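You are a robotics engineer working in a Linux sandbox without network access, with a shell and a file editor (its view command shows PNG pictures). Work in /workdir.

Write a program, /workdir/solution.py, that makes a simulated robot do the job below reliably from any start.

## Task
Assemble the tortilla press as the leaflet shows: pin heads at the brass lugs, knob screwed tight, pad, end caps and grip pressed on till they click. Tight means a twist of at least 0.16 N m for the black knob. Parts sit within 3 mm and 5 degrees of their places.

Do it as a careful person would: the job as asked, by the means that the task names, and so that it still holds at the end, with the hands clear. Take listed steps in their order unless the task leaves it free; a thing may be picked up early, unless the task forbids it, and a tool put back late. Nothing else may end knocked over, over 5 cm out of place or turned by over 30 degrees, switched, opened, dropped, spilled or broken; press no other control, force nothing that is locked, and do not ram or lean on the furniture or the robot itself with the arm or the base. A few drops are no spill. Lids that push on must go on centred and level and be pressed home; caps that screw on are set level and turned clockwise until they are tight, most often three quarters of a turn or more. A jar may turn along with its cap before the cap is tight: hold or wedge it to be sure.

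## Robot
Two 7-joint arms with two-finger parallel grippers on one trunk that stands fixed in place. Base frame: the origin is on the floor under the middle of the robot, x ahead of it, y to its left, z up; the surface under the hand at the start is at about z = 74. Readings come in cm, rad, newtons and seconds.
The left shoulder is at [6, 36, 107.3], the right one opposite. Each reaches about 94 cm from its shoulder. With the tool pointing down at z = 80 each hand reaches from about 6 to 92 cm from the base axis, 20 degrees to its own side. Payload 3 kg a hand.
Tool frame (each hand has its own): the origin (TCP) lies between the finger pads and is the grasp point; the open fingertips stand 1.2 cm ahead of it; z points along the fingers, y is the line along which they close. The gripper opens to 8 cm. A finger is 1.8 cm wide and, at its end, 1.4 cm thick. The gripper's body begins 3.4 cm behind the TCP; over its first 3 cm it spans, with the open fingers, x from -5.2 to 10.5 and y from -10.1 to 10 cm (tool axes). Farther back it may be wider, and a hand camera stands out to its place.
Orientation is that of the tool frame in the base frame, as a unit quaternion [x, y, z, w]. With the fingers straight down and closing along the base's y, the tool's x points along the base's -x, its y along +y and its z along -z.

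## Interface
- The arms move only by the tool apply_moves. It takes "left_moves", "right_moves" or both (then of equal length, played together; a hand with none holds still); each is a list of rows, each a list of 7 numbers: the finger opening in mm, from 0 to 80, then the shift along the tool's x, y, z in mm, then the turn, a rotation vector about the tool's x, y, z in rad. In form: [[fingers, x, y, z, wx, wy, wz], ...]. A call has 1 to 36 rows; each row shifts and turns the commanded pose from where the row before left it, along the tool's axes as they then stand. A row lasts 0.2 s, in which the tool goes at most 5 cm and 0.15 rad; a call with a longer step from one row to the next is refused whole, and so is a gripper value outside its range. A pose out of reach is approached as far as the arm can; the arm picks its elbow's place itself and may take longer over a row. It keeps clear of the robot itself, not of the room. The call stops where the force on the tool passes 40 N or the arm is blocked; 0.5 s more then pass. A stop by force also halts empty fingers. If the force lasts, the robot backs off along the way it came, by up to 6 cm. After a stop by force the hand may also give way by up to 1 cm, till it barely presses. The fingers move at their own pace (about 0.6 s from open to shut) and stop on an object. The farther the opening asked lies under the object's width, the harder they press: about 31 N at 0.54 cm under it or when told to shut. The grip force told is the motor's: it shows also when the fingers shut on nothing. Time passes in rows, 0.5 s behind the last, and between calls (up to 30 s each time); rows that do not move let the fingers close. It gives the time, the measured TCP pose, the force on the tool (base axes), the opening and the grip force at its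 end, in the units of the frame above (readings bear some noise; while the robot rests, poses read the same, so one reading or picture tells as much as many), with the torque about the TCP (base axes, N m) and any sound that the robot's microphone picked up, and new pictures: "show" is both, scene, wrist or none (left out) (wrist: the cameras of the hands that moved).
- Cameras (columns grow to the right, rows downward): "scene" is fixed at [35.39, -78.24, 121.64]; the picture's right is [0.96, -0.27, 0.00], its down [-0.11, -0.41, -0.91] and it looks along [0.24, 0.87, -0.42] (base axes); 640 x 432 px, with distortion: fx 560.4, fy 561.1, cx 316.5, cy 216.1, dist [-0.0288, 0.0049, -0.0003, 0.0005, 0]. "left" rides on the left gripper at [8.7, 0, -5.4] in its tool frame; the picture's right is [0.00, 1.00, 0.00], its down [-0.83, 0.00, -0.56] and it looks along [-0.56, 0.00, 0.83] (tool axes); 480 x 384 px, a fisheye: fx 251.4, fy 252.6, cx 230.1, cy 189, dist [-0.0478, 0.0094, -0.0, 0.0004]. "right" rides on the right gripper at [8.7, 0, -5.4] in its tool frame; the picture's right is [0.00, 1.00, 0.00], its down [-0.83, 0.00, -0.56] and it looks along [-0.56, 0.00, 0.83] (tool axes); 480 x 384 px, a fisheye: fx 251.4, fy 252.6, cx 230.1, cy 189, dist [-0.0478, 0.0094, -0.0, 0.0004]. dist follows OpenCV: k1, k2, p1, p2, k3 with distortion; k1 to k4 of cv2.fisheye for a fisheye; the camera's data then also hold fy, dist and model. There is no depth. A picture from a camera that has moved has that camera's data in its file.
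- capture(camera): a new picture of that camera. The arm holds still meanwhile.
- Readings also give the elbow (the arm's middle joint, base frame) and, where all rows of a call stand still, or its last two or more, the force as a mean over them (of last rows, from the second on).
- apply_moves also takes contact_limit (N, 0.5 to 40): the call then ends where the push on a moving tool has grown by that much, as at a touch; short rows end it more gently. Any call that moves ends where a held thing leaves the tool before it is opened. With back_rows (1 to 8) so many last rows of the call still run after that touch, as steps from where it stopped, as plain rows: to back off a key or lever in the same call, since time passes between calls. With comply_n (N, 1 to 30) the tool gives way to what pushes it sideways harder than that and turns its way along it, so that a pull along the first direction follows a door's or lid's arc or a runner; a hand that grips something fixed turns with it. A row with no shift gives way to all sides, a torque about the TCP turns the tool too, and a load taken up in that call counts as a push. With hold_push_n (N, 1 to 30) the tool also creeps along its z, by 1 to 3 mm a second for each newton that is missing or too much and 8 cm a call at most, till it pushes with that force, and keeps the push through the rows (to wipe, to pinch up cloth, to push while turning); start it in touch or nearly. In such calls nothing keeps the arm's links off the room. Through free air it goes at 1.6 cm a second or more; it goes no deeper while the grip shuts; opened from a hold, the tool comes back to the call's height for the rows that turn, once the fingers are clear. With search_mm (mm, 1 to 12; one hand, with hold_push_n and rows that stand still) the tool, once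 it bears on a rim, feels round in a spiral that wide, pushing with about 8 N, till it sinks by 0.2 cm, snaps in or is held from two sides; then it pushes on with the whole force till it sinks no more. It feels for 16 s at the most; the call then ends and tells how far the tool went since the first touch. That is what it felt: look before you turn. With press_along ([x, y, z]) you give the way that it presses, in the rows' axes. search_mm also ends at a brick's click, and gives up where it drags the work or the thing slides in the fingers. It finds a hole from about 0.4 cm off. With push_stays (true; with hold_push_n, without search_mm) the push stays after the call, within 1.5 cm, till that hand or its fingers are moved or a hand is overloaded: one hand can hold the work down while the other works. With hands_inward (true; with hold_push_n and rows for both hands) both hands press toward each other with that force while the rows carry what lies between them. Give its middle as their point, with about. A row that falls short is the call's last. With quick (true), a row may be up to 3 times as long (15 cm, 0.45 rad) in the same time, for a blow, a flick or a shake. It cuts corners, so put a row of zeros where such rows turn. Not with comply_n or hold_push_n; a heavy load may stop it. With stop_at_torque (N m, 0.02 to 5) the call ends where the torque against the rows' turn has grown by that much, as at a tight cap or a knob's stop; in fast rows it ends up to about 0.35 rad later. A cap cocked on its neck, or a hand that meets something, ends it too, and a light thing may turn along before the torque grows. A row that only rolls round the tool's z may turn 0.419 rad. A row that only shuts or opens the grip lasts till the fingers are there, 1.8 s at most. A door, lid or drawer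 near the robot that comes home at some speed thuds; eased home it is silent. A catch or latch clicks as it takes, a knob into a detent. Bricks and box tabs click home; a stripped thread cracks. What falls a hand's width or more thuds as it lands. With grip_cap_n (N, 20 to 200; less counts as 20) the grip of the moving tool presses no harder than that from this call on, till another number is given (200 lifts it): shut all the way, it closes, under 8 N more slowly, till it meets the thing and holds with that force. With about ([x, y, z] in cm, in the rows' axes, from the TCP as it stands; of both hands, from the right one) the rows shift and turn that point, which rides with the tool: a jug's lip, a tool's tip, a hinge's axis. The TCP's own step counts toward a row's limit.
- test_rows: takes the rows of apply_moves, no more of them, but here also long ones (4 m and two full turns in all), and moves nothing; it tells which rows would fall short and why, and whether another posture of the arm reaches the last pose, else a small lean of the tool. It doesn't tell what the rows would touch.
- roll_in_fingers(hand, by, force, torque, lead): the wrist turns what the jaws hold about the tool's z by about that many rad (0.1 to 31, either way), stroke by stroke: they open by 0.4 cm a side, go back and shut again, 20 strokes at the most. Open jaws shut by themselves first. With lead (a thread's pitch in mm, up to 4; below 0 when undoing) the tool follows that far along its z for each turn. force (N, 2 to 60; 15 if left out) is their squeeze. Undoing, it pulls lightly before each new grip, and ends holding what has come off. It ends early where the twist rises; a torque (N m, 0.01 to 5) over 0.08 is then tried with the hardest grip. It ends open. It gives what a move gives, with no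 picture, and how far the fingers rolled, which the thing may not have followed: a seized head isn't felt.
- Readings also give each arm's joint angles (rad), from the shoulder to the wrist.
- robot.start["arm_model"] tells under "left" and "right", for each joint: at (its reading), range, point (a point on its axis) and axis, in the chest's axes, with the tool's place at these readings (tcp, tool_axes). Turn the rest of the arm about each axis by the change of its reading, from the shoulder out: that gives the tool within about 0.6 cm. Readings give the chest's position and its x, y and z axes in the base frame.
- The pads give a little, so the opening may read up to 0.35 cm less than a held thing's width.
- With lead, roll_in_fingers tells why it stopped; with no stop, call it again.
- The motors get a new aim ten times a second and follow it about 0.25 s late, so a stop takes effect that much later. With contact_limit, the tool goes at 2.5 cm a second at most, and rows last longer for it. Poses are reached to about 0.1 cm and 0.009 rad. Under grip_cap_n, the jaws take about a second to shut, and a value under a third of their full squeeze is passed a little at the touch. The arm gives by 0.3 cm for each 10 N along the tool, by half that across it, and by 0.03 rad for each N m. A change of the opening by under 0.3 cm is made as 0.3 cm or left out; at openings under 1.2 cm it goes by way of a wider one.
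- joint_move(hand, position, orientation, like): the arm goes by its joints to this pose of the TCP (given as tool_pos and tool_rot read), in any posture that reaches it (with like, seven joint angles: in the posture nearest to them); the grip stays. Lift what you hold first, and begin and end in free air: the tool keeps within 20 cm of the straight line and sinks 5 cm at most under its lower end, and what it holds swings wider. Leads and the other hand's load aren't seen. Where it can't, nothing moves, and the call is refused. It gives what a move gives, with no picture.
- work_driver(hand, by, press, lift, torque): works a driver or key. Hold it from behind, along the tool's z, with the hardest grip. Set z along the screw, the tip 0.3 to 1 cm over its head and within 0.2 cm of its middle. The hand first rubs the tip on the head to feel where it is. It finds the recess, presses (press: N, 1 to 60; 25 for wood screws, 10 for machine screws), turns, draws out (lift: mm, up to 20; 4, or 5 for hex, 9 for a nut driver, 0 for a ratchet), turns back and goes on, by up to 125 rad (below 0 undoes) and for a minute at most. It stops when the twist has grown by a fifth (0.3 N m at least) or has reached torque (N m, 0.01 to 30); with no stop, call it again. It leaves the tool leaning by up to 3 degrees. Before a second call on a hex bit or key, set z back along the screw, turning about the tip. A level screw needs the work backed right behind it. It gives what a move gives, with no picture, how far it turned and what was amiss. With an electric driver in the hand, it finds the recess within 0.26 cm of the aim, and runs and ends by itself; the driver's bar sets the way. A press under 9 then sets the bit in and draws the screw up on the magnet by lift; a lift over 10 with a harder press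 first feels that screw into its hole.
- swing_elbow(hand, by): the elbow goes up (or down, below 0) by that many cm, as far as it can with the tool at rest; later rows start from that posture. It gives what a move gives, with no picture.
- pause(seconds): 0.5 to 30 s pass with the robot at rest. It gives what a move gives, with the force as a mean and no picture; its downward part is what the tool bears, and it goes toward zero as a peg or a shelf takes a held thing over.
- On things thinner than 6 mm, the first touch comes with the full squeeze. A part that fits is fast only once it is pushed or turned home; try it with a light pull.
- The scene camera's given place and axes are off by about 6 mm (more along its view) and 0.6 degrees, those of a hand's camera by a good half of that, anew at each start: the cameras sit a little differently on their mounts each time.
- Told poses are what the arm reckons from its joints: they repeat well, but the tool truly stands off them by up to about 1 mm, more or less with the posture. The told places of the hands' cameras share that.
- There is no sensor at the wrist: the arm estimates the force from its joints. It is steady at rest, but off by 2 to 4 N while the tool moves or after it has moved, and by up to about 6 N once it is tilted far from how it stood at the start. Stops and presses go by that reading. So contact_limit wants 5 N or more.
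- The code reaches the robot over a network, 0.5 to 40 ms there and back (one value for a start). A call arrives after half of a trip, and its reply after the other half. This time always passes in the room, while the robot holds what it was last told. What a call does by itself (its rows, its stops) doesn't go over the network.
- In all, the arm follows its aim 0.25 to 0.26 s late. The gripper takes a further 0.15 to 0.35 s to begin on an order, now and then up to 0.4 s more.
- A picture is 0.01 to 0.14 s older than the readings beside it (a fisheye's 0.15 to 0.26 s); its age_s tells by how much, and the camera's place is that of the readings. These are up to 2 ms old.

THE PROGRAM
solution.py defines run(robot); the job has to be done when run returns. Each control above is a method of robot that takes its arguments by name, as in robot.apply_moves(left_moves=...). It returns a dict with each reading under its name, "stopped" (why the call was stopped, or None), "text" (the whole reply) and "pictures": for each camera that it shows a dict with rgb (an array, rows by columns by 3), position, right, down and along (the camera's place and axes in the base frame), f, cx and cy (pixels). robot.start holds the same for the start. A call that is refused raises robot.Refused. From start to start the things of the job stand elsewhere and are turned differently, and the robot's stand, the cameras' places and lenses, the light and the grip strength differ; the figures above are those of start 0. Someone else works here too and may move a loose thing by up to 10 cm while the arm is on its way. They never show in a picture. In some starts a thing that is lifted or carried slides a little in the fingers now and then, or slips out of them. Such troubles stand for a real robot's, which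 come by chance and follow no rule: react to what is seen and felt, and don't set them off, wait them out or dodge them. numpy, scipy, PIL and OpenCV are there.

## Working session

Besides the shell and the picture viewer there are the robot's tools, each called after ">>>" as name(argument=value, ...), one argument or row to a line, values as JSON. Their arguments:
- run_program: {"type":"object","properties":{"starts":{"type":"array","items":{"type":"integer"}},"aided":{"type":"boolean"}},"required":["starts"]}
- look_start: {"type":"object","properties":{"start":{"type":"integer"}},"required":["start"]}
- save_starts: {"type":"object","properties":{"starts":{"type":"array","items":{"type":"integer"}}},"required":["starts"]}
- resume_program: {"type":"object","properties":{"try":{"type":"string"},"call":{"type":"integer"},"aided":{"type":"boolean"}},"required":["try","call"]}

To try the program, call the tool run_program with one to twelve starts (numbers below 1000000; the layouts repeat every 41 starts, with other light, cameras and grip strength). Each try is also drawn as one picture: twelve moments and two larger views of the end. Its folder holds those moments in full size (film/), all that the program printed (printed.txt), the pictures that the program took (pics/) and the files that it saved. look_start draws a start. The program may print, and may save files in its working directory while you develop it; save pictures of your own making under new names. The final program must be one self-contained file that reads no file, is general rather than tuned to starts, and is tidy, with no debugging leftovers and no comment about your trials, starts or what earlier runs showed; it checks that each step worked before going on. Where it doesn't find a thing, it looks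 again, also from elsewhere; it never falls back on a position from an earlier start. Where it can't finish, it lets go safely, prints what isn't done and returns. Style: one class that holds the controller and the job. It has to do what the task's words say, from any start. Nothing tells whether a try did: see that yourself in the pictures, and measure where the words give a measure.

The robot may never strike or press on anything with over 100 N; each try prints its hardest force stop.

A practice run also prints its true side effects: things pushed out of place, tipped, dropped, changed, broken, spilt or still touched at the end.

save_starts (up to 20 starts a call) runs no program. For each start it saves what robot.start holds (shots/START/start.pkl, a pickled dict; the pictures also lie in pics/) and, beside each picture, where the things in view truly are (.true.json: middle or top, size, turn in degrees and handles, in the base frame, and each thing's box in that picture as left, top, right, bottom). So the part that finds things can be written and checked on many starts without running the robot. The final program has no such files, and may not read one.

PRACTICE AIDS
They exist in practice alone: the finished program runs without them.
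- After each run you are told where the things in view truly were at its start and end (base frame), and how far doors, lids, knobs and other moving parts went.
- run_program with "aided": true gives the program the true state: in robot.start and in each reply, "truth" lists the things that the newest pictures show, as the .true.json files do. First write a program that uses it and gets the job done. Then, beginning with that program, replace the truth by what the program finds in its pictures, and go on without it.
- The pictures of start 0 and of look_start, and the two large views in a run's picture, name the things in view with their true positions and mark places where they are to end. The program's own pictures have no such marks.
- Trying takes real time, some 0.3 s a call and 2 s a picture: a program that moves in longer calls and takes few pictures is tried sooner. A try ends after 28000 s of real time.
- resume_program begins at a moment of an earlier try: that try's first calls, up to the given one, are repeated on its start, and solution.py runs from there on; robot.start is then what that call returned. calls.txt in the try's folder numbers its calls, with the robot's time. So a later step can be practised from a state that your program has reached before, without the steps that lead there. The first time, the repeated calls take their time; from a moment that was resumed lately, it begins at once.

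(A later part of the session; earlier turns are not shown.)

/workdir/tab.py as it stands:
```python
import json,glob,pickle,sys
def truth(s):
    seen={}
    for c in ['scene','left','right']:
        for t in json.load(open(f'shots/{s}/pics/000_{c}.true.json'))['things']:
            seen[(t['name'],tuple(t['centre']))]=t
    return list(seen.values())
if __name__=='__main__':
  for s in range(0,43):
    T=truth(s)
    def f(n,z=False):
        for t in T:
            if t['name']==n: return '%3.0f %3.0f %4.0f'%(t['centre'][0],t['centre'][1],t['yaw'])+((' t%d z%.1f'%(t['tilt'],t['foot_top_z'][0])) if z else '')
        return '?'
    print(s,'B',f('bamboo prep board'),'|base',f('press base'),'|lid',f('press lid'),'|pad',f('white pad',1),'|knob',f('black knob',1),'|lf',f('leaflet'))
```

```bash
cd /workdir && sed -n 1,400p src/d_job.py
```

```text
# ---------------------------------------------------------------- the robot at work

TRIES = 16                               # how often a step is begun before the job is given up
SQUEEZED = 7.35                          # the fingers' opening over a pin's head and its clicked cap
PIN_AIMS = (0, 0), (2, 0), (-1.5, 0), (4, 0), (-3.5, 0), (1, 1.5), (1, -1.5), (6, 0)     # a pin's droop and swerve
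CAP_AIMS = (0, 0.11), (0, 0.18), (0, 0.04), (0.08, 0.11), (-0.08, 0.11)     # beside and over the pin's axis
GRIP_AIMS = (0, 0), (0, 0.25), (0, -0.25), (0.25, 0), (-0.25, 0)


class PressAssembly:
    """Moves the arms, keeps track of the parts and does the job."""

    def __init__(self, robot):
        self.robot, self.reading = robot, robot.start
        self.aim = {hand: self.tool(hand) for hand in SIDE}
        self.fingers = dict.fromkeys(SIDE, 8.0)
        self.mount = {hand: fit_mount(self.reading["pictures"][hand], self.tool(hand), hand) for hand in SIDE}
        self.board = self.press = self.held = None
        self.loose, self.fitted, self.cradles = [], [], []
        self.clicks, self.fallen = 0, set()

    # ------------------------------------------------------------ moving

    def tool(self, hand):
        turned = Rotation.from_quat(self.reading[f"{hand}_tool_rot"]).as_rotvec()
        return twist(np.r_[self.reading[f"{hand}_tool_pos"], turned])

    def opening(self, hand):
        return self.reading[f"{hand}_opening"]

    def holds(self, hand):
        return self.held is not None and self.held.hand == hand

    def command(self, control, **arguments):
        try:
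            self.reading = getattr(self.robot, control)(**arguments)
        except self.robot.Refused as refusal:
            raise RuntimeError("the robot refused a move") from refusal
        self.clicks += "snap" in self.reading["text"]

    def take_note(self, hand, aim, may_touch=False):
        """Keeps track of the commanded pose after a move, and raises what went wrong in it."""
        lag, stop = untwist(inv(aim) @ self.tool(hand)), self.reading["stopped"]
        on_aim = not stop and norm(lag[:3]) < 0.15 and norm(lag[3:]) < 0.01
        self.aim[hand] = aim @ twist(0.3 * lag) if on_aim else self.tool(hand)
        if "left the tool" in self.reading["text"]:
            if self.held:
                self.fallen.add(self.held.part.name)
            self.lose_hold()
            raise RuntimeError("a part slipped out of the fingers")
        if "out of reach" in self.reading["text"] or (stop and not may_touch):
            raise RuntimeError(f"the {hand} arm was held up")
        return bool(stop)

    def drive(self, hand, path, pace=4.5, **options):
        """Moves the tool through poses, at most pace cm a row. Tells whether it ended at a touch."""
        poses = [self.aim[hand]]
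        for goal in path:
            start, way = poses[-1], untwist(inv(poses[-1]) @ goal)
            count = int(max(norm(way[:3]) / pace, norm(way[3:]) / 0.12)) + 1
            poses += [start @ twist(way * (k + 1) / count) for k in range(count)]
        for first in range(0, len(poses) - 1, 36):
            leg = poses[first:first + 37]
            rows = [np.r_[self.fingers[hand], untwist(inv(a) @ b)] for a, b in zip(leg, leg[1:])]
            rows = np.round(rows * np.repeat([10, 1], [4, 3]), 6).tolist()
            self.command("apply_moves", **{f"{hand}_moves": rows}, **options)
            if self.take_note(hand, leg[-1], may_touch=bool(options)):
                return True
        return False

    def set_fingers(self, hand, opening):
        self.fingers[hand] = min(opening, 8.0)
        self.drive(hand, [self.aim[hand]] * 2)
        return self.opening(hand)

    def home_in(self, hand, goal):
        """Works off what friction in the joints leaves of a move."""
        self.drive(hand, [goal], 1.0)
        for _ in range(4):
            if norm((self.tool(hand) - goal)[:3, 3]) > 0.07:
                self.aim[hand] = self.tool(hand)
                self.drive(hand, [goal])

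    def travel(self, hand, goal, alone=True):
        """Goes to a pose over the top of all things. Long ways are taken by the joints, which keeps the elbow in."""
        if alone and apart(self.aim[OTHER[hand]], PARK[OTHER[hand]]) > 2:
            self.travel(OTHER[hand], PARK[OTHER[hand]], alone=False)
        start = self.aim[hand]
        load = carry(self.held.hold, self.held.part.kind.shape.corners) if self.holds(hand) else [(0, 0, 1.5)]
        far = apart(start, goal) > 12 or norm(untwist(inv(start) @ goal)[3:]) > 0.5
        lowest = np.vstack([load, CAMERA_EDGE])
        hang = max(-(lowest @ pose[Z, :3]).min() + 8 * (1 + pose[Z, Z]) for pose in (start, goal))
        height = BOARD + 9.6 + 2 * far + hang
        up, over = (shift(z=max(height - pose[Z, 3], 0)) @ pose for pose in (start, goal))
        if far:
            self.drive(hand, [up], 3.0)
            self.command("joint_move", hand=hand, position=over[:3, 3].tolist(), like=posture(hand, over),
                         orientation=Rotation.from_matrix(over[:3, :3]).as_quat().tolist())
            self.take_note(hand, over)
        self.drive(hand, [goal] if far else [up, over, goal], 3.0)

    def rise(self, hand):
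        self.drive(hand, [shift(z=4) @ self.aim[hand]], 1.2)

    def easiest(self, tools, opening):
        """The hand, and the index among these tool poses, that is the least trouble."""
        efforts = np.array([effort(hand, tools, self.board) for hand in SIDE]) + crowding(tools, opening, self.posts())
        which, index = np.unravel_index(efforts.argmin(), efforts.shape)
        return list(SIDE)[which], index

    # ------------------------------------------------------------ looking

    def bodies(self, but=None):
        """The shapes and poses of the known things that aren't in a hand."""
        return [(part.kind.shape, part.pose) for part in [self.press, *self.loose] if part and part is not but]

    def posts(self, but=None):
        parts = [part for part in [self.press, *self.loose] if part and part is not but]
        return np.vstack([np.zeros((0, 4)), *(posts_at(part.kind.posts, part.pose) for part in parts), *self.cradles])

    def view(self, hand):
        picture, tool = self.reading["pictures"][hand], self.tool(hand)
        if self.opening(hand) > 7.95 and self.mount[hand].share < 0.75:
            self.mount[hand] = max(self.mount[hand], fit_mount(picture, tool, hand), key=lambda fit: fit.share)
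        return make_view(picture, tool, self.mount[hand].pose, [(finger_shape(self.opening(hand)), tool)], hand)

    def look(self, hand):
        """A picture with the arm at rest. It also tells how a held part now sits in the fingers."""
        self.drive(hand, [self.aim[hand]] * 3, show="wrist")
        view = self.view(hand)
        if self.holds(hand):
            self.sense_hold(view)
            view.screens.append((self.held.part.kind.shape, self.tool(hand) @ self.held.hold))
        return view

    def sense_hold(self, view):
        """A held part may sink between the fingers, or tilt; a long one may also sit off along its length."""
        held, tool, shape, others = self.held, self.tool(view.hand), self.held.part.kind.shape, self.bodies()
        tilted = [tool @ turn(Y, pitch) @ held.hold for pitch in range(-12, 13, 2)]
        sunk = search([view], shape, tilted, lattice(1.2, 0.06, tool[:3, [Z]].T), others)
        fit = refit([view], shape, tool @ held.hold, sunk[:2], HELD, tool, others)
        if held.part.name in LONG:
            fit = lengthwise([view], shape, fit, tool @ held.hold, HELD, tool, others)
        if fit.share > SEEN:
            held.hold = inv(tool) @ fit.pose
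        held.sure = (fit.share > GLIMPSED and abs(self.opening(view.hand) - held.part.kind.width) < 0.15
                     and abs(held.hold - held.taken)[X, 3] < 2.5)

    def look_from(self, hand, tool):
        if not self.holds(hand):
            self.fingers[hand] = 8.0
        self.travel(hand, within_reach(hand, tool))
        return self.look(hand)

    def look_around(self, pose, height, hand=None):
        """Two pictures of a place from a height over the board, along and against its x axis."""
        hand = hand or (self.held.hand if self.held else "left" if pose[Y, 3] > 0 else "right")
        roll = wrist_roll(hand, self.aim[hand])
        tools = sorted(level(pose, BOARD + height) @ FLIPS, key=lambda tool: abs(wrist_roll(hand, tool) - roll))
        return [self.look_from(hand, tool) for tool in tools]

    def sightings(self, kind, views, frame, half, height, masks):
        """The spots at a height over the table where the views show a kind of part's colour: their strength,
        their place and the two nearest views of one hand."""
        frame = level(frame, height + min(carry(kind.rests[0], kind.shape.centre)[Z], 2.4))
        for strength, point in spots(views, kind, frame, half, 0.25 if kind.shape.radius < 8 else 0.45, masks):
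            showing = sorted((view for view in views if in_frame(view, project(view, UPRIGHT, point))),
                             key=lambda view: norm(view.camera[:3, 3] - point))
            if strength > 0.4 and showing and on_table(self.board, point, kind):
                yield min(strength, 1.3), point, [view for view in showing if view.hand == showing[0].hand][:2]

    def find(self, kind, views, frame, half, count=1, but=None, fallen=False):
        """Up to count fits of a kind of part within half of a frame, the surest first; a known twin is left out."""
        others, found = self.bodies(but), []
        views = [apart_from(view, [(SLAB, self.board), *others]) for view in views]
        sightings = list(islice(self.sightings(kind, views, frame, half, BOARD, others), count + 2 + fallen))
        if fallen:
            masks = [(LUGS, self.press.pose), *others[1:]]
            masks += [(part.kind.shape, self.press.pose @ part.place) for part in self.fitted[1:]]
            sightings += islice(self.sightings(kind, views, frame, half, BOARD + 3, masks), count + 1)
        for strength, point, nearest in sightings:
            edge = inset(self.board, point)
            grounds = [BOARD] * int(edge > -1.5) + [TABLE] * int(edge < 1.5)
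            fit = best_of(settle(nearest, kind, point, ground, others) for ground in grounds)
            room = elbow_room(np.zeros((1, 4)), shift(*point), self.posts(but))
            if fallen and min(room, abs(edge)) < kind.shape.radius:
                leaning = prop_up(nearest, kind, point, others)
                fit = leaning if leaning.share > max(1.15 * fit.share, PLAIN) else fit
            if fit.share > (SEEN if kind.shape.radius < 8 else GLIMPSED) and fit.ends > 0.2:
                found.append((fit.share * strength, fit))
        fits, taken = [], [pose for shape, pose in others if shape is kind.shape]
        for _, fit in sorted(found, key=lambda pair: -pair[0]):
            if all(norm(carry(fit.pose - pose, kind.shape.centre)) > 1.5 for pose in taken):
                fits.append(fit)
                taken.append(fit.pose)
        return fits[:count]

    def find_board(self):
        """Finds the board in the first pictures, or else from other places."""
        views = [self.view(hand) for hand in SIDE]
        guesses = [shift(*move + (60, 0, BOARD)) @ turn(Z, yaw) for move in lattice(24, 8) for yaw in range(-8, 9, 2)]
        for ahead in (42, 58, None):
            likely = search(views, SLAB, guesses, lattice(4, 0.5))[:20]
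            fit = best_of(refine(views, SLAB, pose, LYING) for pose in likely)
            if fit.share > SEEN:
                self.board = level(fit.pose, BOARD)
                return views
            if ahead:
                views += [self.look_from(hand, shift(ahead, 18 * side, 106) @ DOWN) for hand, side in SIDE.items()]
        raise RuntimeError("the board is nowhere to be seen")

    def survey(self, views=(), thorough=False):
        """Finds the press and the parts still to be fitted; while any is missing it looks from more places."""
        views, wanted = list(views), [step.name for step in STEPS[len(self.fitted) + bool(self.held):]]
        names = sorted(set(wanted), key=lambda name: (-np.prod(KINDS[name].outline), name))
        for ahead, yaw in ((-10, 0), (2, 0), (-4, 80), (-4, -80)):
            views += [self.look_from(hand, self.board @ shift(ahead, aside, 19) @ turn(Z, yaw) @ DOWN)
                      for hand, aside in (("left", 3), ("left", 29), ("right", -22))]
            if thorough and yaw >= 0:
                continue
            self.loose, press = [], self.press_kind()
            for fit in self.find(press, views, self.board, BOARD_HALF + 10, but=self.press):
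                self.press = SimpleNamespace(name="press", kind=press, pose=fit.pose)
            for name in names:
                fits = self.find(KINDS[name], views, self.board, BOARD_HALF + 10, wanted.count(name),
                                 fallen=name in self.fallen)
                self.loose += [SimpleNamespace(name=name, kind=KINDS[name], pose=fit.pose) for fit in fits]
            if self.press and len(self.loose) == len(wanted):
                return
        if not self.press:
            raise RuntimeError("the base is nowhere to be seen")

    def track(self, part, views):
        """Refits a loose part that is about where it was."""
        shape, others = part.kind.shape, self.bodies(part)
        fit = refit(views, shape, part.pose, [hunt(views, shape, part.pose, others)], LYING, others=others)
        drawn = lengthwise(views, shape, fit, part.pose, LYING, others=others) if part.name in LONG else fit
        if fit.share < SHOWING or apart(fit.pose, drawn.pose) > 0.7:
            raise RuntimeError(f"the {part.name} isn't where it was")
        part.pose = fit.pose

    def locate(self, part, hand=None):
        """Takes a close look at a loose part, following it if it has been moved."""
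        for _ in range(3):
            middle = shift(*carry(part.pose, part.kind.shape.centre) - part.pose[:3, 3]) @ part.pose
            views = self.look_around(middle, 10 + part.kind.shape.radius / 2, hand)
            fits = self.find(part.kind, views, middle, (14, 14), but=part, fallen=part.name in self.fallen)
            if not fits:
                break
            part.pose = fits[0].pose
            if part.name in ("cap", "grip"):
                part.pose = hole_ahead(views, part.kind.shape, part.pose, self.bodies(part))
            askew = not part.kind.even and abs(part.pose[:3, X] @ level(middle, 0)[:3, Y]) > 0.6
            if norm(carry(part.pose, part.kind.shape.centre)[:2] - middle[:2, 3]) < 2.5 and not askew:
                return views
        self.survey()
        raise RuntimeError(f"the {part.name} had to be searched for")

    def calibrate(self, hand):
        """Settles how a camera sits on its hand, by the base."""
        views, mount = self.locate(self.press, hand), self.mount[hand].pose
        for view in views:
            view.camera = view.tool @ mount
        correction = true_up(views, self.press.kind.shape, self.press.pose)
        self.mount[hand] = SimpleNamespace(pose=correction @ mount, share=1.0)

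    # ------------------------------------------------------------ the press so far

    def press_kind(self):
        """The base with all that is fitted to it, as one kind of part."""
        parts = [(KINDS["base"], UPRIGHT)] + [(part.kind, part.step.seat) for part in self.fitted]
        solids = [carry(place, solid) for of, place in parts for solid in of.shape.solids]
        posts = np.vstack([posts_at(of.posts, place) for of, place in parts])
        return kind(make_shape(solids, KINDS["base"].shape.rings), RED if self.fitted else STEEL, (16, 16), posts,
                    [(0, 0, 0)])

    def seat(self, step):
        """Where a step's part belongs in the base's frame, given how its host now lies."""
        host = next((part for part in self.fitted if part.name == step.host), None)
        return host.place @ inv(host.step.seat) @ step.seat if host else step.seat

    def misfit(self, part):
        """A fitted part's shift and turn from its seat, in its own axes."""
        return untwist(inv(self.seat(part.step)) @ part.place)

    def track_press(self, views, *names):
        """Refits the base by its lugs, and then the named ones of the parts that have some play."""
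        press, whole = self.press, self.press.kind.shape
        others = [(DISC, press.pose)] + [(part.kind.shape, press.pose @ part.place) for part in self.fitted]
        rivals = [hunt(views, whole, press.pose, self.bodies(press)), hunt(views, LUGS, press.pose, others)]
        fit = refit(views, LUGS, press.pose, rivals, STANDING, others=others)
        if fit.share > SEEN:
            press.pose = fit.pose
        elif judge(views, whole, press.pose).share < 0.5:
            raise RuntimeError("the press isn't where it was")
        for part in self.fitted:
            if part.name in names:
                self.measure(part, views)

    def measure(self, part, views):
        """Refits a fitted part, which may have swung about its hinge or stand off its seat. Tells whether it shows."""
        seat, shape, hinge = self.press.pose @ self.seat(part.step), part.kind.shape, self.press.pose @ part.step.joint
        others = [(KINDS["base"].shape, self.press.pose)] + [
            (other.kind.shape, self.press.pose @ other.place) for other in self.fitted if other is not part]
        if part.name in PLAY:
            swung = [hinge @ turn(Z, yaw) @ inv(hinge) @ seat for yaw in np.arange(-4, 4.1, 0.5)]
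            rivals = search(views, shape, swung, lattice(2.0, 0.1, seat[:3, [X]].T), others)
            fit = refit(views, shape, seat, rivals[:1], SWINGING, hinge, others, margin=0.97)
        else:
            pose, way = self.press.pose @ part.place, part.step.way
            drawn = [seat @ shift(*-way * back) for back in np.arange(0.15 if part.name == "pin" else -0.5, 2.2, 0.5)]
            moves = lattice(0.25, 0.05, (seat[:3, :3] * (0.55 + 0.45 * np.abs(way))).T)
            rivals = search(views, shape, drawn, moves, others)
            fit = refit(views, shape, pose, rivals[:3], [*0.06 + 0.17 * np.abs(way), 1, 1, 1], pose, others)
        if fit.share > SHOWING:
            self.move_fitted(part, inv(self.press.pose) @ fit.pose)
        return fit.share > SHOWING

    def move_fitted(self, part, place):
        """Notes a new place of a fitted part, which takes along what sits on it."""
        moved = place @ inv(part.place)
        for other in self.fitted:
            if other is part or other.step.host == part.name:
                other.place = moved @ other.place

    def inspect(self, part):
        """Looks at the press from both sides and refits it. Tells whether a fitted part shows on it."""
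        views = self.look_around(self.press.pose @ shift(part.step.joint[X, 3] / 2) @ turn(Z, 90), 16)
        self.track_press(views, *PLAY.keys() - {part.name})
        return self.measure(part, views)

    # ------------------------------------------------------------ handling

    def close_on(self, hand, tool, width):
        """Comes down from over a grasp and shuts the fingers on something so wide."""
        self.home_in(hand, tool @ shift(z=-3))
        if self.drive(hand, [tool], 0.4, contact_limit=9) and norm((self.tool(hand) - tool)[:3, 3]) > 0.4:
            raise RuntimeError("the fingers met something on the way down")
        if abs(self.set_fingers(hand, 0) - width) > 0.27:
            raise RuntimeError("the fingers didn't close on the part")

    def grasp(self, hand, part, grasp, width):
        """Takes hold of a part after a last look at it. Gives its pose in the tool's frame."""
        self.fingers[hand] = min(width + GAPE, 8.0)
        self.travel(hand, part.pose @ grasp @ shift(z=-7.5))
        self.track(part, [self.look(hand)])
        self.close_on(hand, part.pose @ grasp, width)
        slack = untwist(inv(self.tool(hand)) @ part.pose @ grasp) * [1, 0, 1, 0, 1, 0]
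        return twist(slack) @ inv(grasp)

    def pick(self, hand, part, kind, index):
        hold = self.grasp(hand, part, kind.grasps[index], kind.width)
        self.held = SimpleNamespace(part=part, hand=hand, hold=hold, taken=hold, sure=True)
        self.loose = [other for other in self.loose if other is not part]
        self.rise(hand)

    def lose_hold(self):
        """Notes that the held part is loose again, about where the hand is."""
        if self.held:
            self.held.part.pose = self.tool(self.held.hand) @ self.held.hold
            self.loose.insert(0, self.held.part)
            self.held = None

    def let_go(self, hand, gap=0.9):
        """Opens the fingers and lifts them clear; if they still cling to something, it wriggles them free."""
        if self.holds(hand):
            self.lose_hold()
        low = self.aim[hand]
        for _ in range(3):
            self.set_fingers(hand, self.opening(hand) + gap)
            if not self.drive(hand, [low @ shift(z=-3.5)], 0.4, contact_limit=7):
                return
            self.drive(hand, [low, low @ turn(Z, 4), low @ turn(Z, -4), low], 0.4)
        raise RuntimeError("the fingers cling to a part")

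    def put_down(self, pose):
        """Sets the held part down on the board, turned as in pose."""
        hand, held = self.held.hand, self.held
        pose = shift(z=BOARD - carry(pose, held.part.kind.shape.corners)[:, Z].min()) @ pose
        self.travel(hand, shift(z=3) @ pose @ inv(held.hold))
        self.look(hand)
        self.drive(hand, [shift(z=-0.3) @ pose @ inv(held.hold)], 0.2, contact_limit=6)
        self.let_go(hand)

    def free_places(self, part):
        """Poses of a part all over the board, and the effort that crowding and distance add to each."""
        lying = shift(z=-carry(rest_of(part), part.kind.shape.corners)[:, Z].min()) @ rest_of(part)
        frames = np.array([self.board @ shift(u, v) for u in range(-14, 13, 2) for v in range(-34, 35, 2)])
        frames = (frames[:, None] @ np.array([turn(Z, yaw) for yaw in range(0, 360, 20)])).reshape(-1, 4, 4)
        own = posts_at(part.kind.posts, lying)
        room = elbow_room(own, frames, self.posts(part))
        edge = (inset(self.board, carry(frames, own[:, :3] * [0.25, 0.25, 0])) - own[:, 2]).min(-1)
        efforts = price((4 - room) / 2.5, (4 - edge) / 3.5) + norm(frames[:, :2, 3] - part.pose[:2, 3], axis=1) / 100
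        return (frames @ lying)[efforts < TOO_HARD], efforts[efforts < TOO_HARD]

    def move_aside(self, part, sequel):
        """Carries a part to the free place from which the sequel, a function of its pose, is easiest."""
        (places, efforts), posts = self.free_places(part), self.posts(part)
```

```bash
cd /workdir && sed -n 400,780p src/d_job.py
```

```text
        (places, efforts), posts = self.free_places(part), self.posts(part)
        ways = sorted(handles(part), key=lambda way: way.extra + taking(way, part.pose, self.board, posts).min())[:6]
        totals = np.array([way.extra + sum(taking(way, poses, self.board, posts) for poses in (part.pose, places))
                           for way in ways]) + (efforts + sequel(places))[:, None, None]
        if not totals.size or totals.min() > TOO_HARD:
            self.place_base()
            raise RuntimeError(f"no hand can take the {part.name} where it lies")
        way, place, which, index = np.unravel_index(totals.argmin(), totals.shape)
        self.pick(list(SIDE)[which], part, ways[way], index)
        self.put_down(places[place])

    def set_aside(self):
        """Puts the held part down on a free place."""
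        held = self.held
        places, efforts = self.free_places(held.part)
        tools = places @ inv(held.hold)
        efforts += effort(held.hand, tools, self.board) + crowding(tools, 5.0, self.posts())
        self.put_down(places[efforts.argmin()])

    def tip_over(self, part):
        """Gives a part that lies wrong a quarter turn: the hand takes it leaning one way and sets it down leaning
        the other. It first brings it to a place where the arm can lean so without turning its forearm."""
        hub, width, _ = pinches(part)[0]
        leaning = SimpleNamespace(grasps=hub @ shift(z=0.2) @ np.array([turn(Y, 45), turn(Y, -27)]) @ DOWN, width=width)

        def tipping(poses):
            skew = np.stack([heading(poses @ hub) - bearing(hand, poses @ hub @ DOWN) for hand in SIDE], -1)
            twisted = price(np.abs(np.sin(np.radians(skew))) / 0.5)
            return taking(leaning, poses, self.board, self.posts(part)).sum(-1) + twisted
        if not lies_flat(part, self.board) or tipping(part.pose).min() > TOO_HARD:
            self.move_aside(part, lambda poses: tipping(poses).min(-1) * 3)
        else:
            self.pick(list(SIDE)[tipping(part.pose).argmin()], part, leaning, 0)
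            self.put_down(part.pose @ leaning.grasps[1] @ inv(leaning.grasps[0]))

    def roll_over(self, lever):
        """Rolls the lever onto its next face by twisting its round end, which has to jut over the board's edge."""
        hub = shift(-9.4) @ turn(X, -90 * np.sign(lever.pose[Z, Y]))
        ends = np.array([turn(X, -24), shift(z=0.33) @ turn(X, 31)])
        twisting = SimpleNamespace(grasps=hub @ ends @ shift(z=0.3) @ DOWN, width=1.1)

        def rolling(poses):
            return taking(twisting, poses, self.board, self.posts(lever)).sum(-1)
        if not lies_flat(lever, self.board) or rolling(lever.pose).min() > TOO_HARD:
            self.move_aside(lever, lambda poses: rolling(poses @ shift(0.8)).min(-1))
        else:
            hand = list(SIDE)[rolling(lever.pose).argmin()]
            self.grasp(hand, lever, twisting.grasps[0], twisting.width)
            self.drive(hand, [lever.pose @ twisting.grasps[1]], contact_limit=15)
            self.let_go(hand, 1.9)

    def take(self, step):
        """Ends holding a step's part in a way that lets the hand fit it."""
        kind = step.kind
        if step.name in PLAY.keys() - self.fallen or seating(step, self.press.pose, self.board).min() > TOO_HARD:
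            self.place_base()
        seat = seating(step, self.press.pose, self.board)

        def direct(poses):
            return pairing(kind, taking(kind, poses, self.board, self.posts(part)), seat - seat.min())
        for _ in range(7):
            if all(part.name != step.name for part in self.loose):
                self.survey()
            part = next((part for part in self.loose if part.name == step.name), None)
            if part is None:
                raise RuntimeError(f"the {step.name} is nowhere to be seen")
            self.locate(part)
            if not right_side_up(part):
                (self.roll_over if part.name == "lever" else self.tip_over)(part)
            elif direct(part.pose).min() > TOO_HARD:
                self.move_aside(part, lambda poses: direct(poses).min((-1, -2)))
            else:
                which, index = np.unravel_index(direct(part.pose).argmin(), seat.shape)
                self.pick(list(SIDE)[which], part, kind, index)
                if kind.even:
                    self.held.hold = self.held.hold @ kind.grasps[index] @ inv(kind.grasps[seat[which].argmin()])
                return
        raise RuntimeError(f"the {step.name} can't be brought into a fit position")

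    def place_base(self):
        """Drags the base to where both arms can reach all of its joints."""
        for _ in range(7):
            plan = plan_drag(self.press.pose, self.board, self.loose, self.posts(self.press), len(self.fitted))
            if plan is None:
                return
            hand, grasp, poses = plan
            before = self.press.pose
            self.grasp(hand, self.press, grasp, 2 * LUG_SIDE)
            path = [shift(z=0.25) @ self.press.pose @ inv(before) @ pose @ grasp for pose in poses]
            snagged = self.drive(hand, path, 0.8, contact_limit=25)
            self.drive(hand, [shift(z=-0.25) @ self.aim[hand]], 0.2, contact_limit=15)
            self.press.pose = level(self.tool(hand) @ inv(grasp), BOARD)
            self.let_go(hand, 2.0)
            self.track_press(self.locate(self.press))
            if snagged:
                self.survey()

    # ------------------------------------------------------------ fitting

    def seat_tool(self, step, back):
        """The tool's pose that puts the held part back cm short of its seat."""
        return self.press.pose @ self.seat(step) @ shift(*-step.way * back) @ inv(self.held.hold)

    def short_by(self, step):
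        part = self.tool(self.held.hand) @ self.held.hold
        return -(inv(self.press.pose @ self.seat(step)) @ part)[:3, 3] @ step.way

    def line_up(self, step):
        """Brings the held part before its joint, looking at both from above and from close by."""
        hand, yaw = self.held.hand, heading(self.seat_tool(step, 0) @ DOWN)
        joint = carry(self.press.pose, step.joint[:3, 3])
        over = shift(*joint[:2], max(joint[Z] + 8, BOARD + 12.5)) @ turn(Z, yaw) @ DOWN
        over, aside = (self.seat_tool(step, 7) @ shift(6), 16) if step.name == "lid" else (over, 5)
        tool = min((within_reach(hand, over @ shift(y=side * aside)) for side in (-1, 1)),
                   key=lambda tool: apart(tool, self.press.pose) - 2 * apart(tool, over) + tool[X, 3] / 4
                   + effort(hand, tool, self.board))
        views = [self.look_from(hand, tool)]
        self.track_press(views, step.host)
        self.travel(hand, shift(z=3.5) @ self.seat_tool(step, step.entry + 1.2))
        if self.drive(hand, [self.seat_tool(step, step.entry + 1.2)], 0.5, contact_limit=9):
            raise RuntimeError(f"the {step.name} met something on its way")
        self.track_press([*views, self.look(hand)], step.host)
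        if not self.held.sure:
            raise RuntimeError(f"the {step.name} has shifted in the fingers")
        self.home_in(hand, self.seat_tool(step, step.entry + 0.3))

    def lower(self, step):
        """Lowers the lid or the lever between its lugs, swaying it so that it finds the gap."""
        hand, backs = self.held.hand, np.linspace(step.entry + 0.2, step.entry - 0.6, 33)
        path = [self.seat_tool(step, back) @ shift(y=0.2 * np.sin(k * np.pi / 4)) for k, back in enumerate(backs)]
        self.drive(hand, path)
        for _ in range(3):
            self.drive(hand, [self.seat_tool(step, -0.5)], 0.12, contact_limit=7)
            if not 0.2 < self.short_by(step) < step.entry - 0.8:
                return

    def push_on(self, step):
        """Presses the pad onto the rib, or the knob onto its stud. Unless the pad slips straight on and clicks, the
        hand feels for the way in."""
        hand, clicks, force = self.held.hand, self.clicks, 28 if step.name == "pad" else 8
        if step.name == "pad":
            self.drive(hand, [self.seat_tool(step, -0.2)], 0.12, contact_limit=6)
            if self.short_by(step) < 0.5:
                self.drive(hand, [self.aim[hand]] * 8, hold_push_n=force)
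        if self.clicks == clicks:
            self.drive(hand, [self.aim[hand]] * 3, hold_push_n=force, search_mm=3)

    def slide_in(self, step):
        """Pushes a pin or the grip along its axis in stages, till it meets something."""
        hand = self.held.hand
        for back in [*np.arange(self.short_by(step) - 1.3, 0.8, -1.5), -0.1]:
            if self.drive(hand, [self.seat_tool(step, back)], 0.12, contact_limit=6):
                return

    def thread_pin(self, step):
        """Slides a pin through the lugs. Where it catches, the hand backs off and tilts it a little. A last look
        makes sure that it went in and didn't just push the press away."""
        hand, head = self.held.hand, self.held.hold @ shift(-1)
        for droop, swerve in PIN_AIMS:
            self.held.hold = head @ turn(Y, droop) @ turn(Z, swerve) @ shift(1)
            self.drive(hand, [self.seat_tool(step, min(self.short_by(step), step.entry) + 0.3)], 0.3)
            self.slide_in(step)
            if self.short_by(step) < 0.4:
                self.track_press([self.look(hand)])
            if self.short_by(step) < 0.4:
                return

    def slip_on(self, step):
        """Slips a cap onto its pin. One that catches on the tip only pushes the loose pin back; then the cap's own
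        back pushes the pin home again, and the hand aims a little differently."""
        hand, pin = self.held.hand, self.fitted[-1]
        for aside, up in CAP_AIMS:
            aim = shift(0, aside, -up)
            self.home_in(hand, self.seat_tool(step, step.entry + 0.3) @ aim)
            self.drive(hand, [self.seat_tool(step, -0.33) @ aim], 0.12, contact_limit=6)
            if self.measure(pin, [self.look(hand)]) and self.short_by(step) - self.misfit(pin)[X] < 0.075:
                return
            before, behind = (self.seat_tool(step, back) for back in (step.entry + 1, BEHIND_HEAD))
            self.drive(hand, [before, shift(z=3.5) @ before, shift(z=3.5) @ behind], 1.0)
            self.drive(hand, [behind, behind @ shift(-2.3)], 0.2, contact_limit=6)
            self.drive(hand, [behind], 0.5)
            self.line_up(step)
        self.held.sure = False
        raise RuntimeError("the cap keeps missing its pin")

    def press_grip(self, step):
        """Slides the grip on and presses it till it clicks, while the other hand backs the press."""
        hand, hold, clicks = self.held.hand, self.held.hold, self.clicks
        for aside, up in GRIP_AIMS:
            self.held.hold = hold @ shift(0, aside, -up)
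            self.home_in(hand, self.seat_tool(step, step.entry + 0.3))
            self.slide_in(step)
            if self.short_by(step) < step.entry - 1:
                break
        else:
            self.held.hold = hold
            return
        helper = OTHER[hand]
        stop = self.press.pose @ BACKSTOPS[backing(helper, self.press.pose, self.board, self.tool(hand)).argmin()]
        clear = shift(*self.press.pose[:3, X] * 0.7) @ stop
        self.fingers[helper] = 1.5
        self.travel(helper, shift(z=4) @ clear, alone=False)
        self.drive(helper, [clear, shift(*self.press.pose[:3, X] * -0.4) @ stop], 0.2, contact_limit=6)
        for back in np.arange(self.short_by(step) - 0.5, -3.5, -0.25):
            if self.clicks > clicks or norm(self.reading[f"{hand}_contact_force"]) > 36:
                break
            self.drive(hand, [self.seat_tool(step, back)], 0.1, contact_limit=40)
        self.drive(helper, [clear, shift(z=5) @ clear], 1.0)

    def fit(self, step):
        """Puts the held part on its seat; backs off if it doesn't get there."""
        self.line_up(step)
        hand, part, clicks = self.held.hand, self.held.part, self.clicks
        try:
            {"lid": self.lower, "lever": self.lower, "pin": self.thread_pin, "cap": self.slip_on,
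             "pad": self.push_on, "knob": self.push_on, "grip": self.press_grip}[step.name](step)
            part.fast = self.clicks > clicks
            if not part.fast and (step.name in ("pad", "grip") or self.short_by(step) > 0.4):
                raise RuntimeError(f"the {step.name} didn't go home")
        except RuntimeError:
            if self.held and -2.5 < self.short_by(step) < step.entry + 1:
                self.drive(hand, [self.seat_tool(step, step.entry + 1.2)], 0.4)
            raise
        self.held, part.step, part.place = None, step, self.seat(step)
        self.fitted.append(part)
        self.press.kind = self.press_kind()
        self.let_go(hand, 0.7)

    def reach_for(self, part, grasps, opening):
        """Brings the best hand over a fitted part and refits that. Gives the hand and its grasp."""
        hand, index = self.easiest(self.press.pose @ part.place @ grasps, opening)
        self.fingers[hand] = opening
        self.travel(hand, self.press.pose @ part.place @ grasps[index] @ shift(z=-7.5))
        views = [self.look(hand)]
        self.track_press(views, part.step.host)
        for seen in self.fitted[-2:] if part.name == "cap" else [part]:
            self.measure(seen, views)
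        return hand, grasps[index]

    def set_right(self, part):
        """Pinches the lid or the lever where it belongs, which centres it, and slides it along its length."""
        hand, grasp = self.reach_for(part, shift(*PLAY[part.name]) @ FLIPS, part.kind.width + 2.4)
        seat, along = self.press.pose @ part.step.seat, self.misfit(part)[X]
        self.close_on(hand, seat @ shift(along) @ grasp, part.kind.width)
        self.drive(hand, [seat @ grasp], 0.1, contact_limit=9)
        self.move_fitted(part, part.step.seat)
        self.let_go(hand)

    def crooked(self, part):
        """Whether the lid or the lever has swung aside, or lies so that its pin would miss it."""
        if part.name not in PLAY:
            return False
        off = carry(part.place, PLAY[part.name]) - carry(part.step.seat, PLAY[part.name])
        return np.hypot(off[X] * (1.15 if part is self.fitted[-1] else 0.6), off[Y]) > 0.14

    def straighten(self):
        """Brings the lid and the lever back onto the base's centre line."""
        for part in self.fitted:
            for _ in range(4):
                if self.crooked(part):
                    self.set_right(part)
                    self.inspect(part)

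    def click_cap(self, cap):
        """Squeezes the pin's head and the cap together between the fingers."""
        pin, clicks = self.fitted[-2], self.clicks
        hand, grasp = self.reach_for(cap, inv(cap.step.seat) @ cap.step.joint @ shift(0, 0.6, 0.2) @ FLIPS, 8.0)
        middle = (carry(pin.place, (-1.1, 0, 0))[Y] + carry(cap.place, (-0.9, 0, 0))[Y]) / 2
        tool = self.press.pose @ shift(y=middle - 0.6) @ cap.step.seat @ grasp
        self.home_in(hand, tool @ shift(z=-2.3))
        if self.drive(hand, [tool], 0.15, contact_limit=6):
            raise RuntimeError("a finger landed on the pin's head or on the cap")
        squeezed = self.set_fingers(hand, 0)
        cap.fast = self.clicks > clicks or abs(squeezed - SQUEEZED) < 0.12
        self.let_go(hand)

    def screw_knob(self, knob):
        """Rolls the knob down its stud until the twist shows that it is tight."""
        hand, grasp = self.reach_for(knob, knob.kind.grasps, knob.kind.width + GAPE)
        tool = self.press.pose @ knob.place @ grasp
        self.close_on(hand, tool, knob.kind.width)
        for _ in range(9):
            self.command("roll_in_fingers", hand=hand, by=9, force=20, torque=0.25, lead=1)
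            self.aim[hand], self.fingers[hand] = self.tool(hand), self.opening(hand)
            knob.fast = "rose to the torque" in self.reading["text"]
            if knob.fast:
                break
            self.drive(hand, [shift(z=(self.tool(hand) - tool)[Z, 3]) @ tool])
        self.rise(hand)

    def secure(self, part):
        """Checks the part that was fitted last, and makes it fast."""
        if not self.inspect(part) and not part.fast and part.name != "pin":
            part.pose = self.press.pose @ self.fitted.pop().place
            self.loose.insert(0, part)
            self.fallen.add(part.name)
            self.press.kind = self.press_kind()
            raise RuntimeError(f"the {part.name} isn't on its seat")
        if part.name in ("cap", "knob") and not part.fast:
            (self.click_cap if part.name == "cap" else self.screw_knob)(part)
            self.inspect(part)
            if not part.fast or (part.name == "knob" and self.misfit(part)[Z] > -0.15):
                part.fast = False
                raise RuntimeError(f"the {part.name} isn't fast")
        self.straighten()

    def do_step(self, index):
        if len(self.fitted) <= index:
            if not self.held:
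                self.straighten()
                self.take(STEPS[index])
            self.fit(STEPS[index])
        self.secure(self.fitted[index])

    # ------------------------------------------------------------ the job

    def clear_hands(self):
        """Frees the hands that hold no part and lifts both clear."""
        for hand in SIDE:
            low = self.aim[hand][Z, 3] < BOARD + 10
            if self.holds(hand) and self.opening(hand) > 0.8:
                self.drive(hand, [shift(z=4 * low) @ self.aim[hand]], 1.2)
            elif low or self.fingers[hand] == 0:
                self.let_go(hand, 0.9 if self.fingers[hand] == 0 else 0.4)

    def recover(self, attempt):
        """After a setback: looks where the press now is. A part in hand is put down if it blocks the view, sits
        badly or has failed again and again, or if the press has to be seen to first. One that can't be got hold of
        may have been mistaken, so all is searched anew."""
        before = self.press.pose
        if not self.held and attempt % 4 == 3:
            self.survey(thorough=True)
        if self.held and (self.held.part.name == "lid" or not self.held.sure or attempt % 3 == 0):
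            self.set_aside()
        self.track_press(self.locate(self.press), *PLAY)
        if self.held and (apart(before, self.press.pose) > 3 or self.crooked(self.fitted[-1])):
            self.set_aside()

    def persist(self, action, *arguments):
        for attempt in range(TRIES):
            try:
                if attempt:
                    self.clear_hands()
                if attempt and self.press:
                    with suppress(RuntimeError):
                        self.recover(attempt)
                return action(*arguments)
            except RuntimeError:
                if attempt == TRIES - 1:
                    raise

    def withdraw(self):
        """Puts down what is held and takes both hands away."""
        self.clear_hands()
        if self.held:
            self.set_aside()
        for hand in SIDE:
            self.travel(hand, PARK[hand], alone=False)

    def run(self):
        done = 0
        try:
            self.persist(self.survey, self.find_board())
            self.cradles = [posts_at(CRADLE, part.pose) for part in self.loose if part.name == "pin"]
            for hand in SIDE:
                self.persist(self.calibrate, hand)
            for done in range(len(STEPS)):
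                self.persist(self.do_step, done)
            print("The press is assembled.")
        except RuntimeError as setback:
            print(f"Stopped, as {setback}. Not done: {', '.join(step.name for step in STEPS[done:])}.")
        for _ in range(3):
            try:
                return self.withdraw()
            except RuntimeError as setback:
                print(f"The hands aren't clear yet, as {setback}.")


def run(robot):
    PressAssembly(robot).run()
```

```bash
cd /workdir && cat dev/ut.py dev/t_find.py; grep -n "do_step\|SETBACK\|recover\|find cap" runs/046_start36/log.txt | head -80
```

```text
import sys,pickle,glob,time,json
sys.path.insert(0,'/workdir/dev'); sys.path.insert(0,'/workdir')
from sol import *
np.set_printoptions(precision=2,suppress=True,linewidth=170)
def toolpose(r,h):
    T=np.eye(4); T[:3,3]=r[h+'_tool_pos']; T[:3,:3]=Rotation.from_quat(r[h+'_tool_rot']).as_matrix(); return T
def view_of(pic,r,mount=None):
    h=min(('left','right'),key=lambda h:norm(np.array(r[h+'_tool_pos'])-pic['position']))
    T=toolpose(r,h)
    if mount is None: mount=fit_mount(pic,T,h).pose
    v=make_view(pic,T,mount,[(finger_shape(r[h+"_opening"]),T)],h); v.rgb=pic['rgb']; v.hand=h; v.tool=T; v.opening=r[h+'_opening']; return v
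_M={}
def raw(path):
    x=pickle.load(open(path if path.endswith('.pkl') else path+'.pkl','rb'))
    if x['pic']['rgb'].ndim<3: x['pic']['rgb']=cv2.imdecode(x['pic']['rgb'],1)
    return x
def load(path,mount=None):
    x=raw(path); st=x.get('state'); h=st['hand']; d=path.rsplit('/',1)[0]; mount=st['mount']
    if norm(mount[:3,3])<3:
        if (d,h) not in _M:
            y=raw(d+'/v00%d'%(1+(h=='right'))); _M[d,h]=fit_mount(y['pic'],toolpose(y['read'],h),h).pose
        mount=_M[d,h]
    v=view_of(x['pic'],x['read'],mount); v.truth=x['truth']; v.name=path.split('/')[-1][:4]; v.state=st; v.read=x['read']; v.pic=x['pic']; return v
def V(run,*ns,mount=None):
    d=glob.glob('/workdir/runs/%03d_*'%run)[0] if isinstance(run,int) else '/workdir/runs/'+(run if 'start' in run else run.replace('_','_start'))
    return [load('%s/v%03d'%(d,n),mount) for n in ns]
DEG=np.repeat([1,57.3],3)
def start_views(s):
    r=pickle.load(open(f'/workdir/shots/{s}/start.pkl','rb')); vs=[view_of(r['pictures'][h],r) for h in('left','right')]
    for v in vs: v.name=f'{s}{v.hand[0]}'
    return vs
def tile(v,uvs,size=(480,384),crop=True,label='',pad=24,gamma=.7):
    cols=[(0,255,0),(255,0,255),(0,255,255),(255,255,0)]
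    if not isinstance(uvs,list): uvs=[uvs]
    al=np.vstack(uvs[:1]) if uvs else np.zeros((0,2)); al=al[(al[:,0]>0)&(al[:,0]<480)&(al[:,1]>0)&(al[:,1]<384)]
    if crop and len(al)>1: c=(al.min(0)+al.max(0))/2; k=(np.array(size)/(al.max(0)-al.min(0)+pad)).min()
    else: c=np.array([240,192]); k=size[0]/480
    A=np.array([[-k,0,size[0]/2+k*c[0]],[0,-k,size[1]/2+k*c[1]]])
    t=cv2.warpAffine((255*(v.rgb/255.)**gamma).astype(np.uint8),A,size,flags=cv2.INTER_CUBIC)
    for i,uv in enumerate(uvs):
        for u in uv@A[:,:2].T+A[:,2]:
            x,y=int(round(u[0])),int(round(u[1]))
            if 0<=x<size[0]-1 and 0<=y<size[1]-1: t[y:y+1+(k>2),x:x+1+(k>2)]=cols[i%4]
    cv2.putText(t,(getattr(v,'name','')+' '+label),(3,13),0,.42,(255,255,0)); return t
def sheet(tiles,cols,out='/workdir/m0.png'):
    tiles=list(tiles)
    while len(tiles)%cols: tiles.append(tiles[0]*0)
    cv2.imwrite(out,np.vstack([np.hstack(tiles[i:i+cols]) for i in range(0,len(tiles),cols)])[...,::-1])
import os; os.chdir('/workdir')
from tab import truth
NAMES={'board':'bamboo prep board','base':'press base','lid':'press lid','lever':'press lever','grip':'wooden grip','knob':'black knob','pad':'white pad','pin':'steel pin','cap':'black end cap'}
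def things(T,name): return [t for t in T if t['name']==NAMES[name]]
def err(name,pose,T):
    """error of the centre and of yaw against the nearest true thing"""
    c=carry(pose,KINDS[name].shape.centre); ts=things(T,name)
    if not ts: return None,None,None
    t=min(ts,key=lambda t:norm(c-t['centre'])); ax=pose[:3,0]
    return c-t['centre'],(np.degrees(np.arctan2(ax[1],ax[0]))-t['yaw']-90+180)%360-180,t
def restof(name,pose): return int(np.argmax([r[2,:3]@pose[2,:3] for r in KINDS[name].rests]))
def true_pose(name,t):
    if name=='board': return shift(*t['centre'][:2],BOARD)@turn(Z,t['yaw']+90)
    K=KINDS[name]; P=turn(Z,t['yaw']+90); c=carry(P,K.shape.centre); P=shift(*(np.array(t['centre'])-c))@P
    if name in('base','board','lid'): P[2,3]=BOARD
    return P
def true_world(s):
    T=truth(s); w={n:[true_pose(n,t) for t in things(T,n)] for n in NAMES}
    loose=[SimpleNamespace(name=n,kind=KINDS[n],pose=p) for n in w if n not in('board','base') for p in w[n]]
    return w['board'][0],w['base'][0],loose
def job_of(v,press=None):
    st=v.state; j=PressAssembly.__new__(PressAssembly); j.board=st['board']; j.cradles=[]; j.clicks=0; j.fallen=set(); j.held=None; j.reading=v.read
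    j.loose=[SimpleNamespace(name=n,kind=KINDS[n],pose=p) for n,p in st['loose']]
    j.fitted=[SimpleNamespace(name=n,kind=KINDS[n],place=p,step=STEPS[k]) for k,(n,p) in enumerate(st['fitted'])]
    j.press=None if st['press'] is None else SimpleNamespace(name='press',kind=j.press_kind(),pose=st['press'] if press is None else press)
    if st['held']: j.held=SimpleNamespace(part=SimpleNamespace(name=st['held'][0],kind=KINDS[st['held'][0]]),hand=st['held'][1],hold=st['held'][2])
    return j
def show(name,f,T):
    e,dy,t=err('base' if name=='press' else name,f.pose,T)
    if e is None: return 'share %.2f no truth'%f.share
    if name in('press','base'): e=e-[0,0,.6]
    return 'share %.2f ev %.0f rest %d err %s dyaw %.1f tilt %s'%(f.share,f.evidence,restof('base' if name=='press' else name,f.pose),e,dy,t['tilt'])
# regression of find() on recorded close looks: t_find.py names [glob]
from ut import *
import re
from multiprocessing import Pool
names=sys.argv[1].split(',')
def one(a):
    d,name,n,old=a
    vs=V(d,n-1,n); j=job_of(vs[1]); P=[p for p in j.loose if p.name==name]
    tool=vs[1].tool; part=min(P,key=lambda p:apart(p.pose,tool)) if P else None
    if not part: return None
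    mid=shift(*carry(part.pose,part.kind.shape.centre)-part.pose[:3,3])@part.pose
    f=j.find(part.kind,vs,mid,(14,14),but=part)
    if not f: return '%s %s v%d none (old %s)'%(d,name,n,old)
    e,dy,t=err(name,f[0].pose,vs[1].truth)
    if e is None: return None
    bad=norm(e[:2])>.3 or abs(e[2])>.09
    return ('%s %s v%d %s (old %s)'%(d,name,n,show(name,f[0],vs[1].truth),old)) if bad else 'ok'
A=[]
for d in sorted(glob.glob('/workdir/runs/'+(sys.argv[2] if len(sys.argv)>2 else '03[235]*'))):
    L=open(d+'/log.txt').read().split('\n')
    for i,l in enumerate(L):
        m=re.match(r'\s*find (\w+) v(\d+)(?: \| share (\S+))?',l)
        if m and m.group(1) in names and any('> locate' in x for x in L[max(0,i-4):i]) and int(m.group(2))>5 and 'survey' not in L[i-1]: A.append((d.split('/')[-1],m.group(1),int(m.group(2)),m.group(3)))
with Pool(os.cpu_count()) as p: R=p.map(one,A)
print(sum(r=='ok' for r in R),'ok of',len(R)); print('\n'.join(r for r in R if r and r!='ok'))
14: find cap v005 | share 0.60 at [ 68.99 -11.78  76.2 ] h -97 up 1.00 err [-0.21 -0.2  -0.  ] dyaw 81.7 tilt 90 | share 0.59 at [ 75.03 -17.18  76.2 ] h -81 up 1.00 err [-0.16 -0.2  -0.  ] dyaw 97.7 tilt 90
29:> do_step 0 lid @40
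73:> do_step 1 pin @102
113:> do_step 2 cap @150
118:  find cap v029 | share 0.72 at [ 69.13 -11.54  76.2 ] h -88 up 1.00 err [-0.07  0.05 -0.  ] dyaw 93.3 tilt 90
190:  !! SETBACK the cap keeps missing its pin
192:> recover @249
206:> do_step 2 cap @267
211:  find cap v052 | share 0.70 at [ 67.38 -10.77  76.2 ] h -120 up 1.00 err [-0.03  0.02 -0.  ] dyaw 90.1 tilt 90
219:  !! SETBACK a part slipped out of the fingers
222:> recover @290
230:> do_step 2 cap @301
235:  find cap v057
248:   find cap v060 | share 0.57 at [ 75.08 -17.08  76.2 ] h -98 up 1.00 err [-0.12 -0.09  0.  ] dyaw 82.9 tilt 90 | share 0.51 at [55.39  1.05 79.67] h 80 up -0.00 err [-0.01  0.05  0.15] dyaw -67.3 tilt 0
260:   find cap v063 | share 0.67 at [ 75.09 -17.05  76.2 ] h -95 up 1.00 err [-0.11 -0.06 -0.  ] dyaw 85.8 tilt 90
272:   find cap v066 | share 0.68 at [ 75.13 -17.04  76.2 ] h -94 up 1.00 err [-0.08 -0.05 -0.  ] dyaw 86.9 tilt 90
284:   find cap v069 | share 0.67 at [ 75.1 -17.   76.2] h -265 up 1.00 err [-0.11  0.01 -0.  ] dyaw -83.6 tilt 90
285:  !! SETBACK the cap had to be searched for
286:> recover @384
314:  find cap v081 | share 0.68 at [ 75.1  -16.99  76.2 ] h -265 up 1.00 err [-0.1   0.02 -0.  ] dyaw -84.3 tilt 90
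322:> do_step 2 cap @467
327:  find cap v085 | share 0.76 at [ 75.15 -17.    76.2 ] h -89 up 1.00 err [-0.05 -0.01 -0.  ] dyaw 92.5 tilt 90
371:> do_step 3 pad @529
402:> do_step 4 knob @565
414:  !! SETBACK a part slipped out of the fingers
417:> recover @585
424:> do_step 4 knob @593
491:> do_step 5 lever @687
523:> do_step 6 pin @729
564:> do_step 7 cap @775
572:  find cap v139
580:  find cap v142
588:  find cap v145
596:  find cap v148
597: !! SETBACK the cap is nowhere to be seen
598:> recover @844
607:> do_step 7 cap @855
615:  find cap v153
623:  find cap v156
631:  find cap v159
639:  find cap v162
640: !! SETBACK the cap is nowhere to be seen
641:> recover @924
650:> do_step 7 cap @935
658:  find cap v167
666:  find cap v170
674:  find cap v173
682:  find cap v176
683: !! SETBACK the cap is nowhere to be seen
684:> recover @1004
708:  find cap v188
717:> do_step 7 cap @1087
725:  find cap v193
733:  find cap v196
741:  find cap v199
749:  find cap v202
750: !! SETBACK the cap is nowhere to be seen
751:> recover @1156
760:> do_step 7 cap @1167
768:  find cap v207
776:  find cap v210
784:  find cap v213
792:  find cap v216
793: !! SETBACK the cap is nowhere to be seen
794:> recover @1236
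803:> do_step 7 cap @1247
811:  find cap v221
819:  find cap v224
827:  find cap v227
835:  find cap v230
836: !! SETBACK the cap is nowhere to be seen
837:> recover @1316
846:> do_step 7 cap @1327
854:  find cap v235
862:  find cap v238
870:  find cap v241
878:  find cap v244
879: !! SETBACK the cap is nowhere to be seen
880:> recover @1396
904:  find cap v256
```

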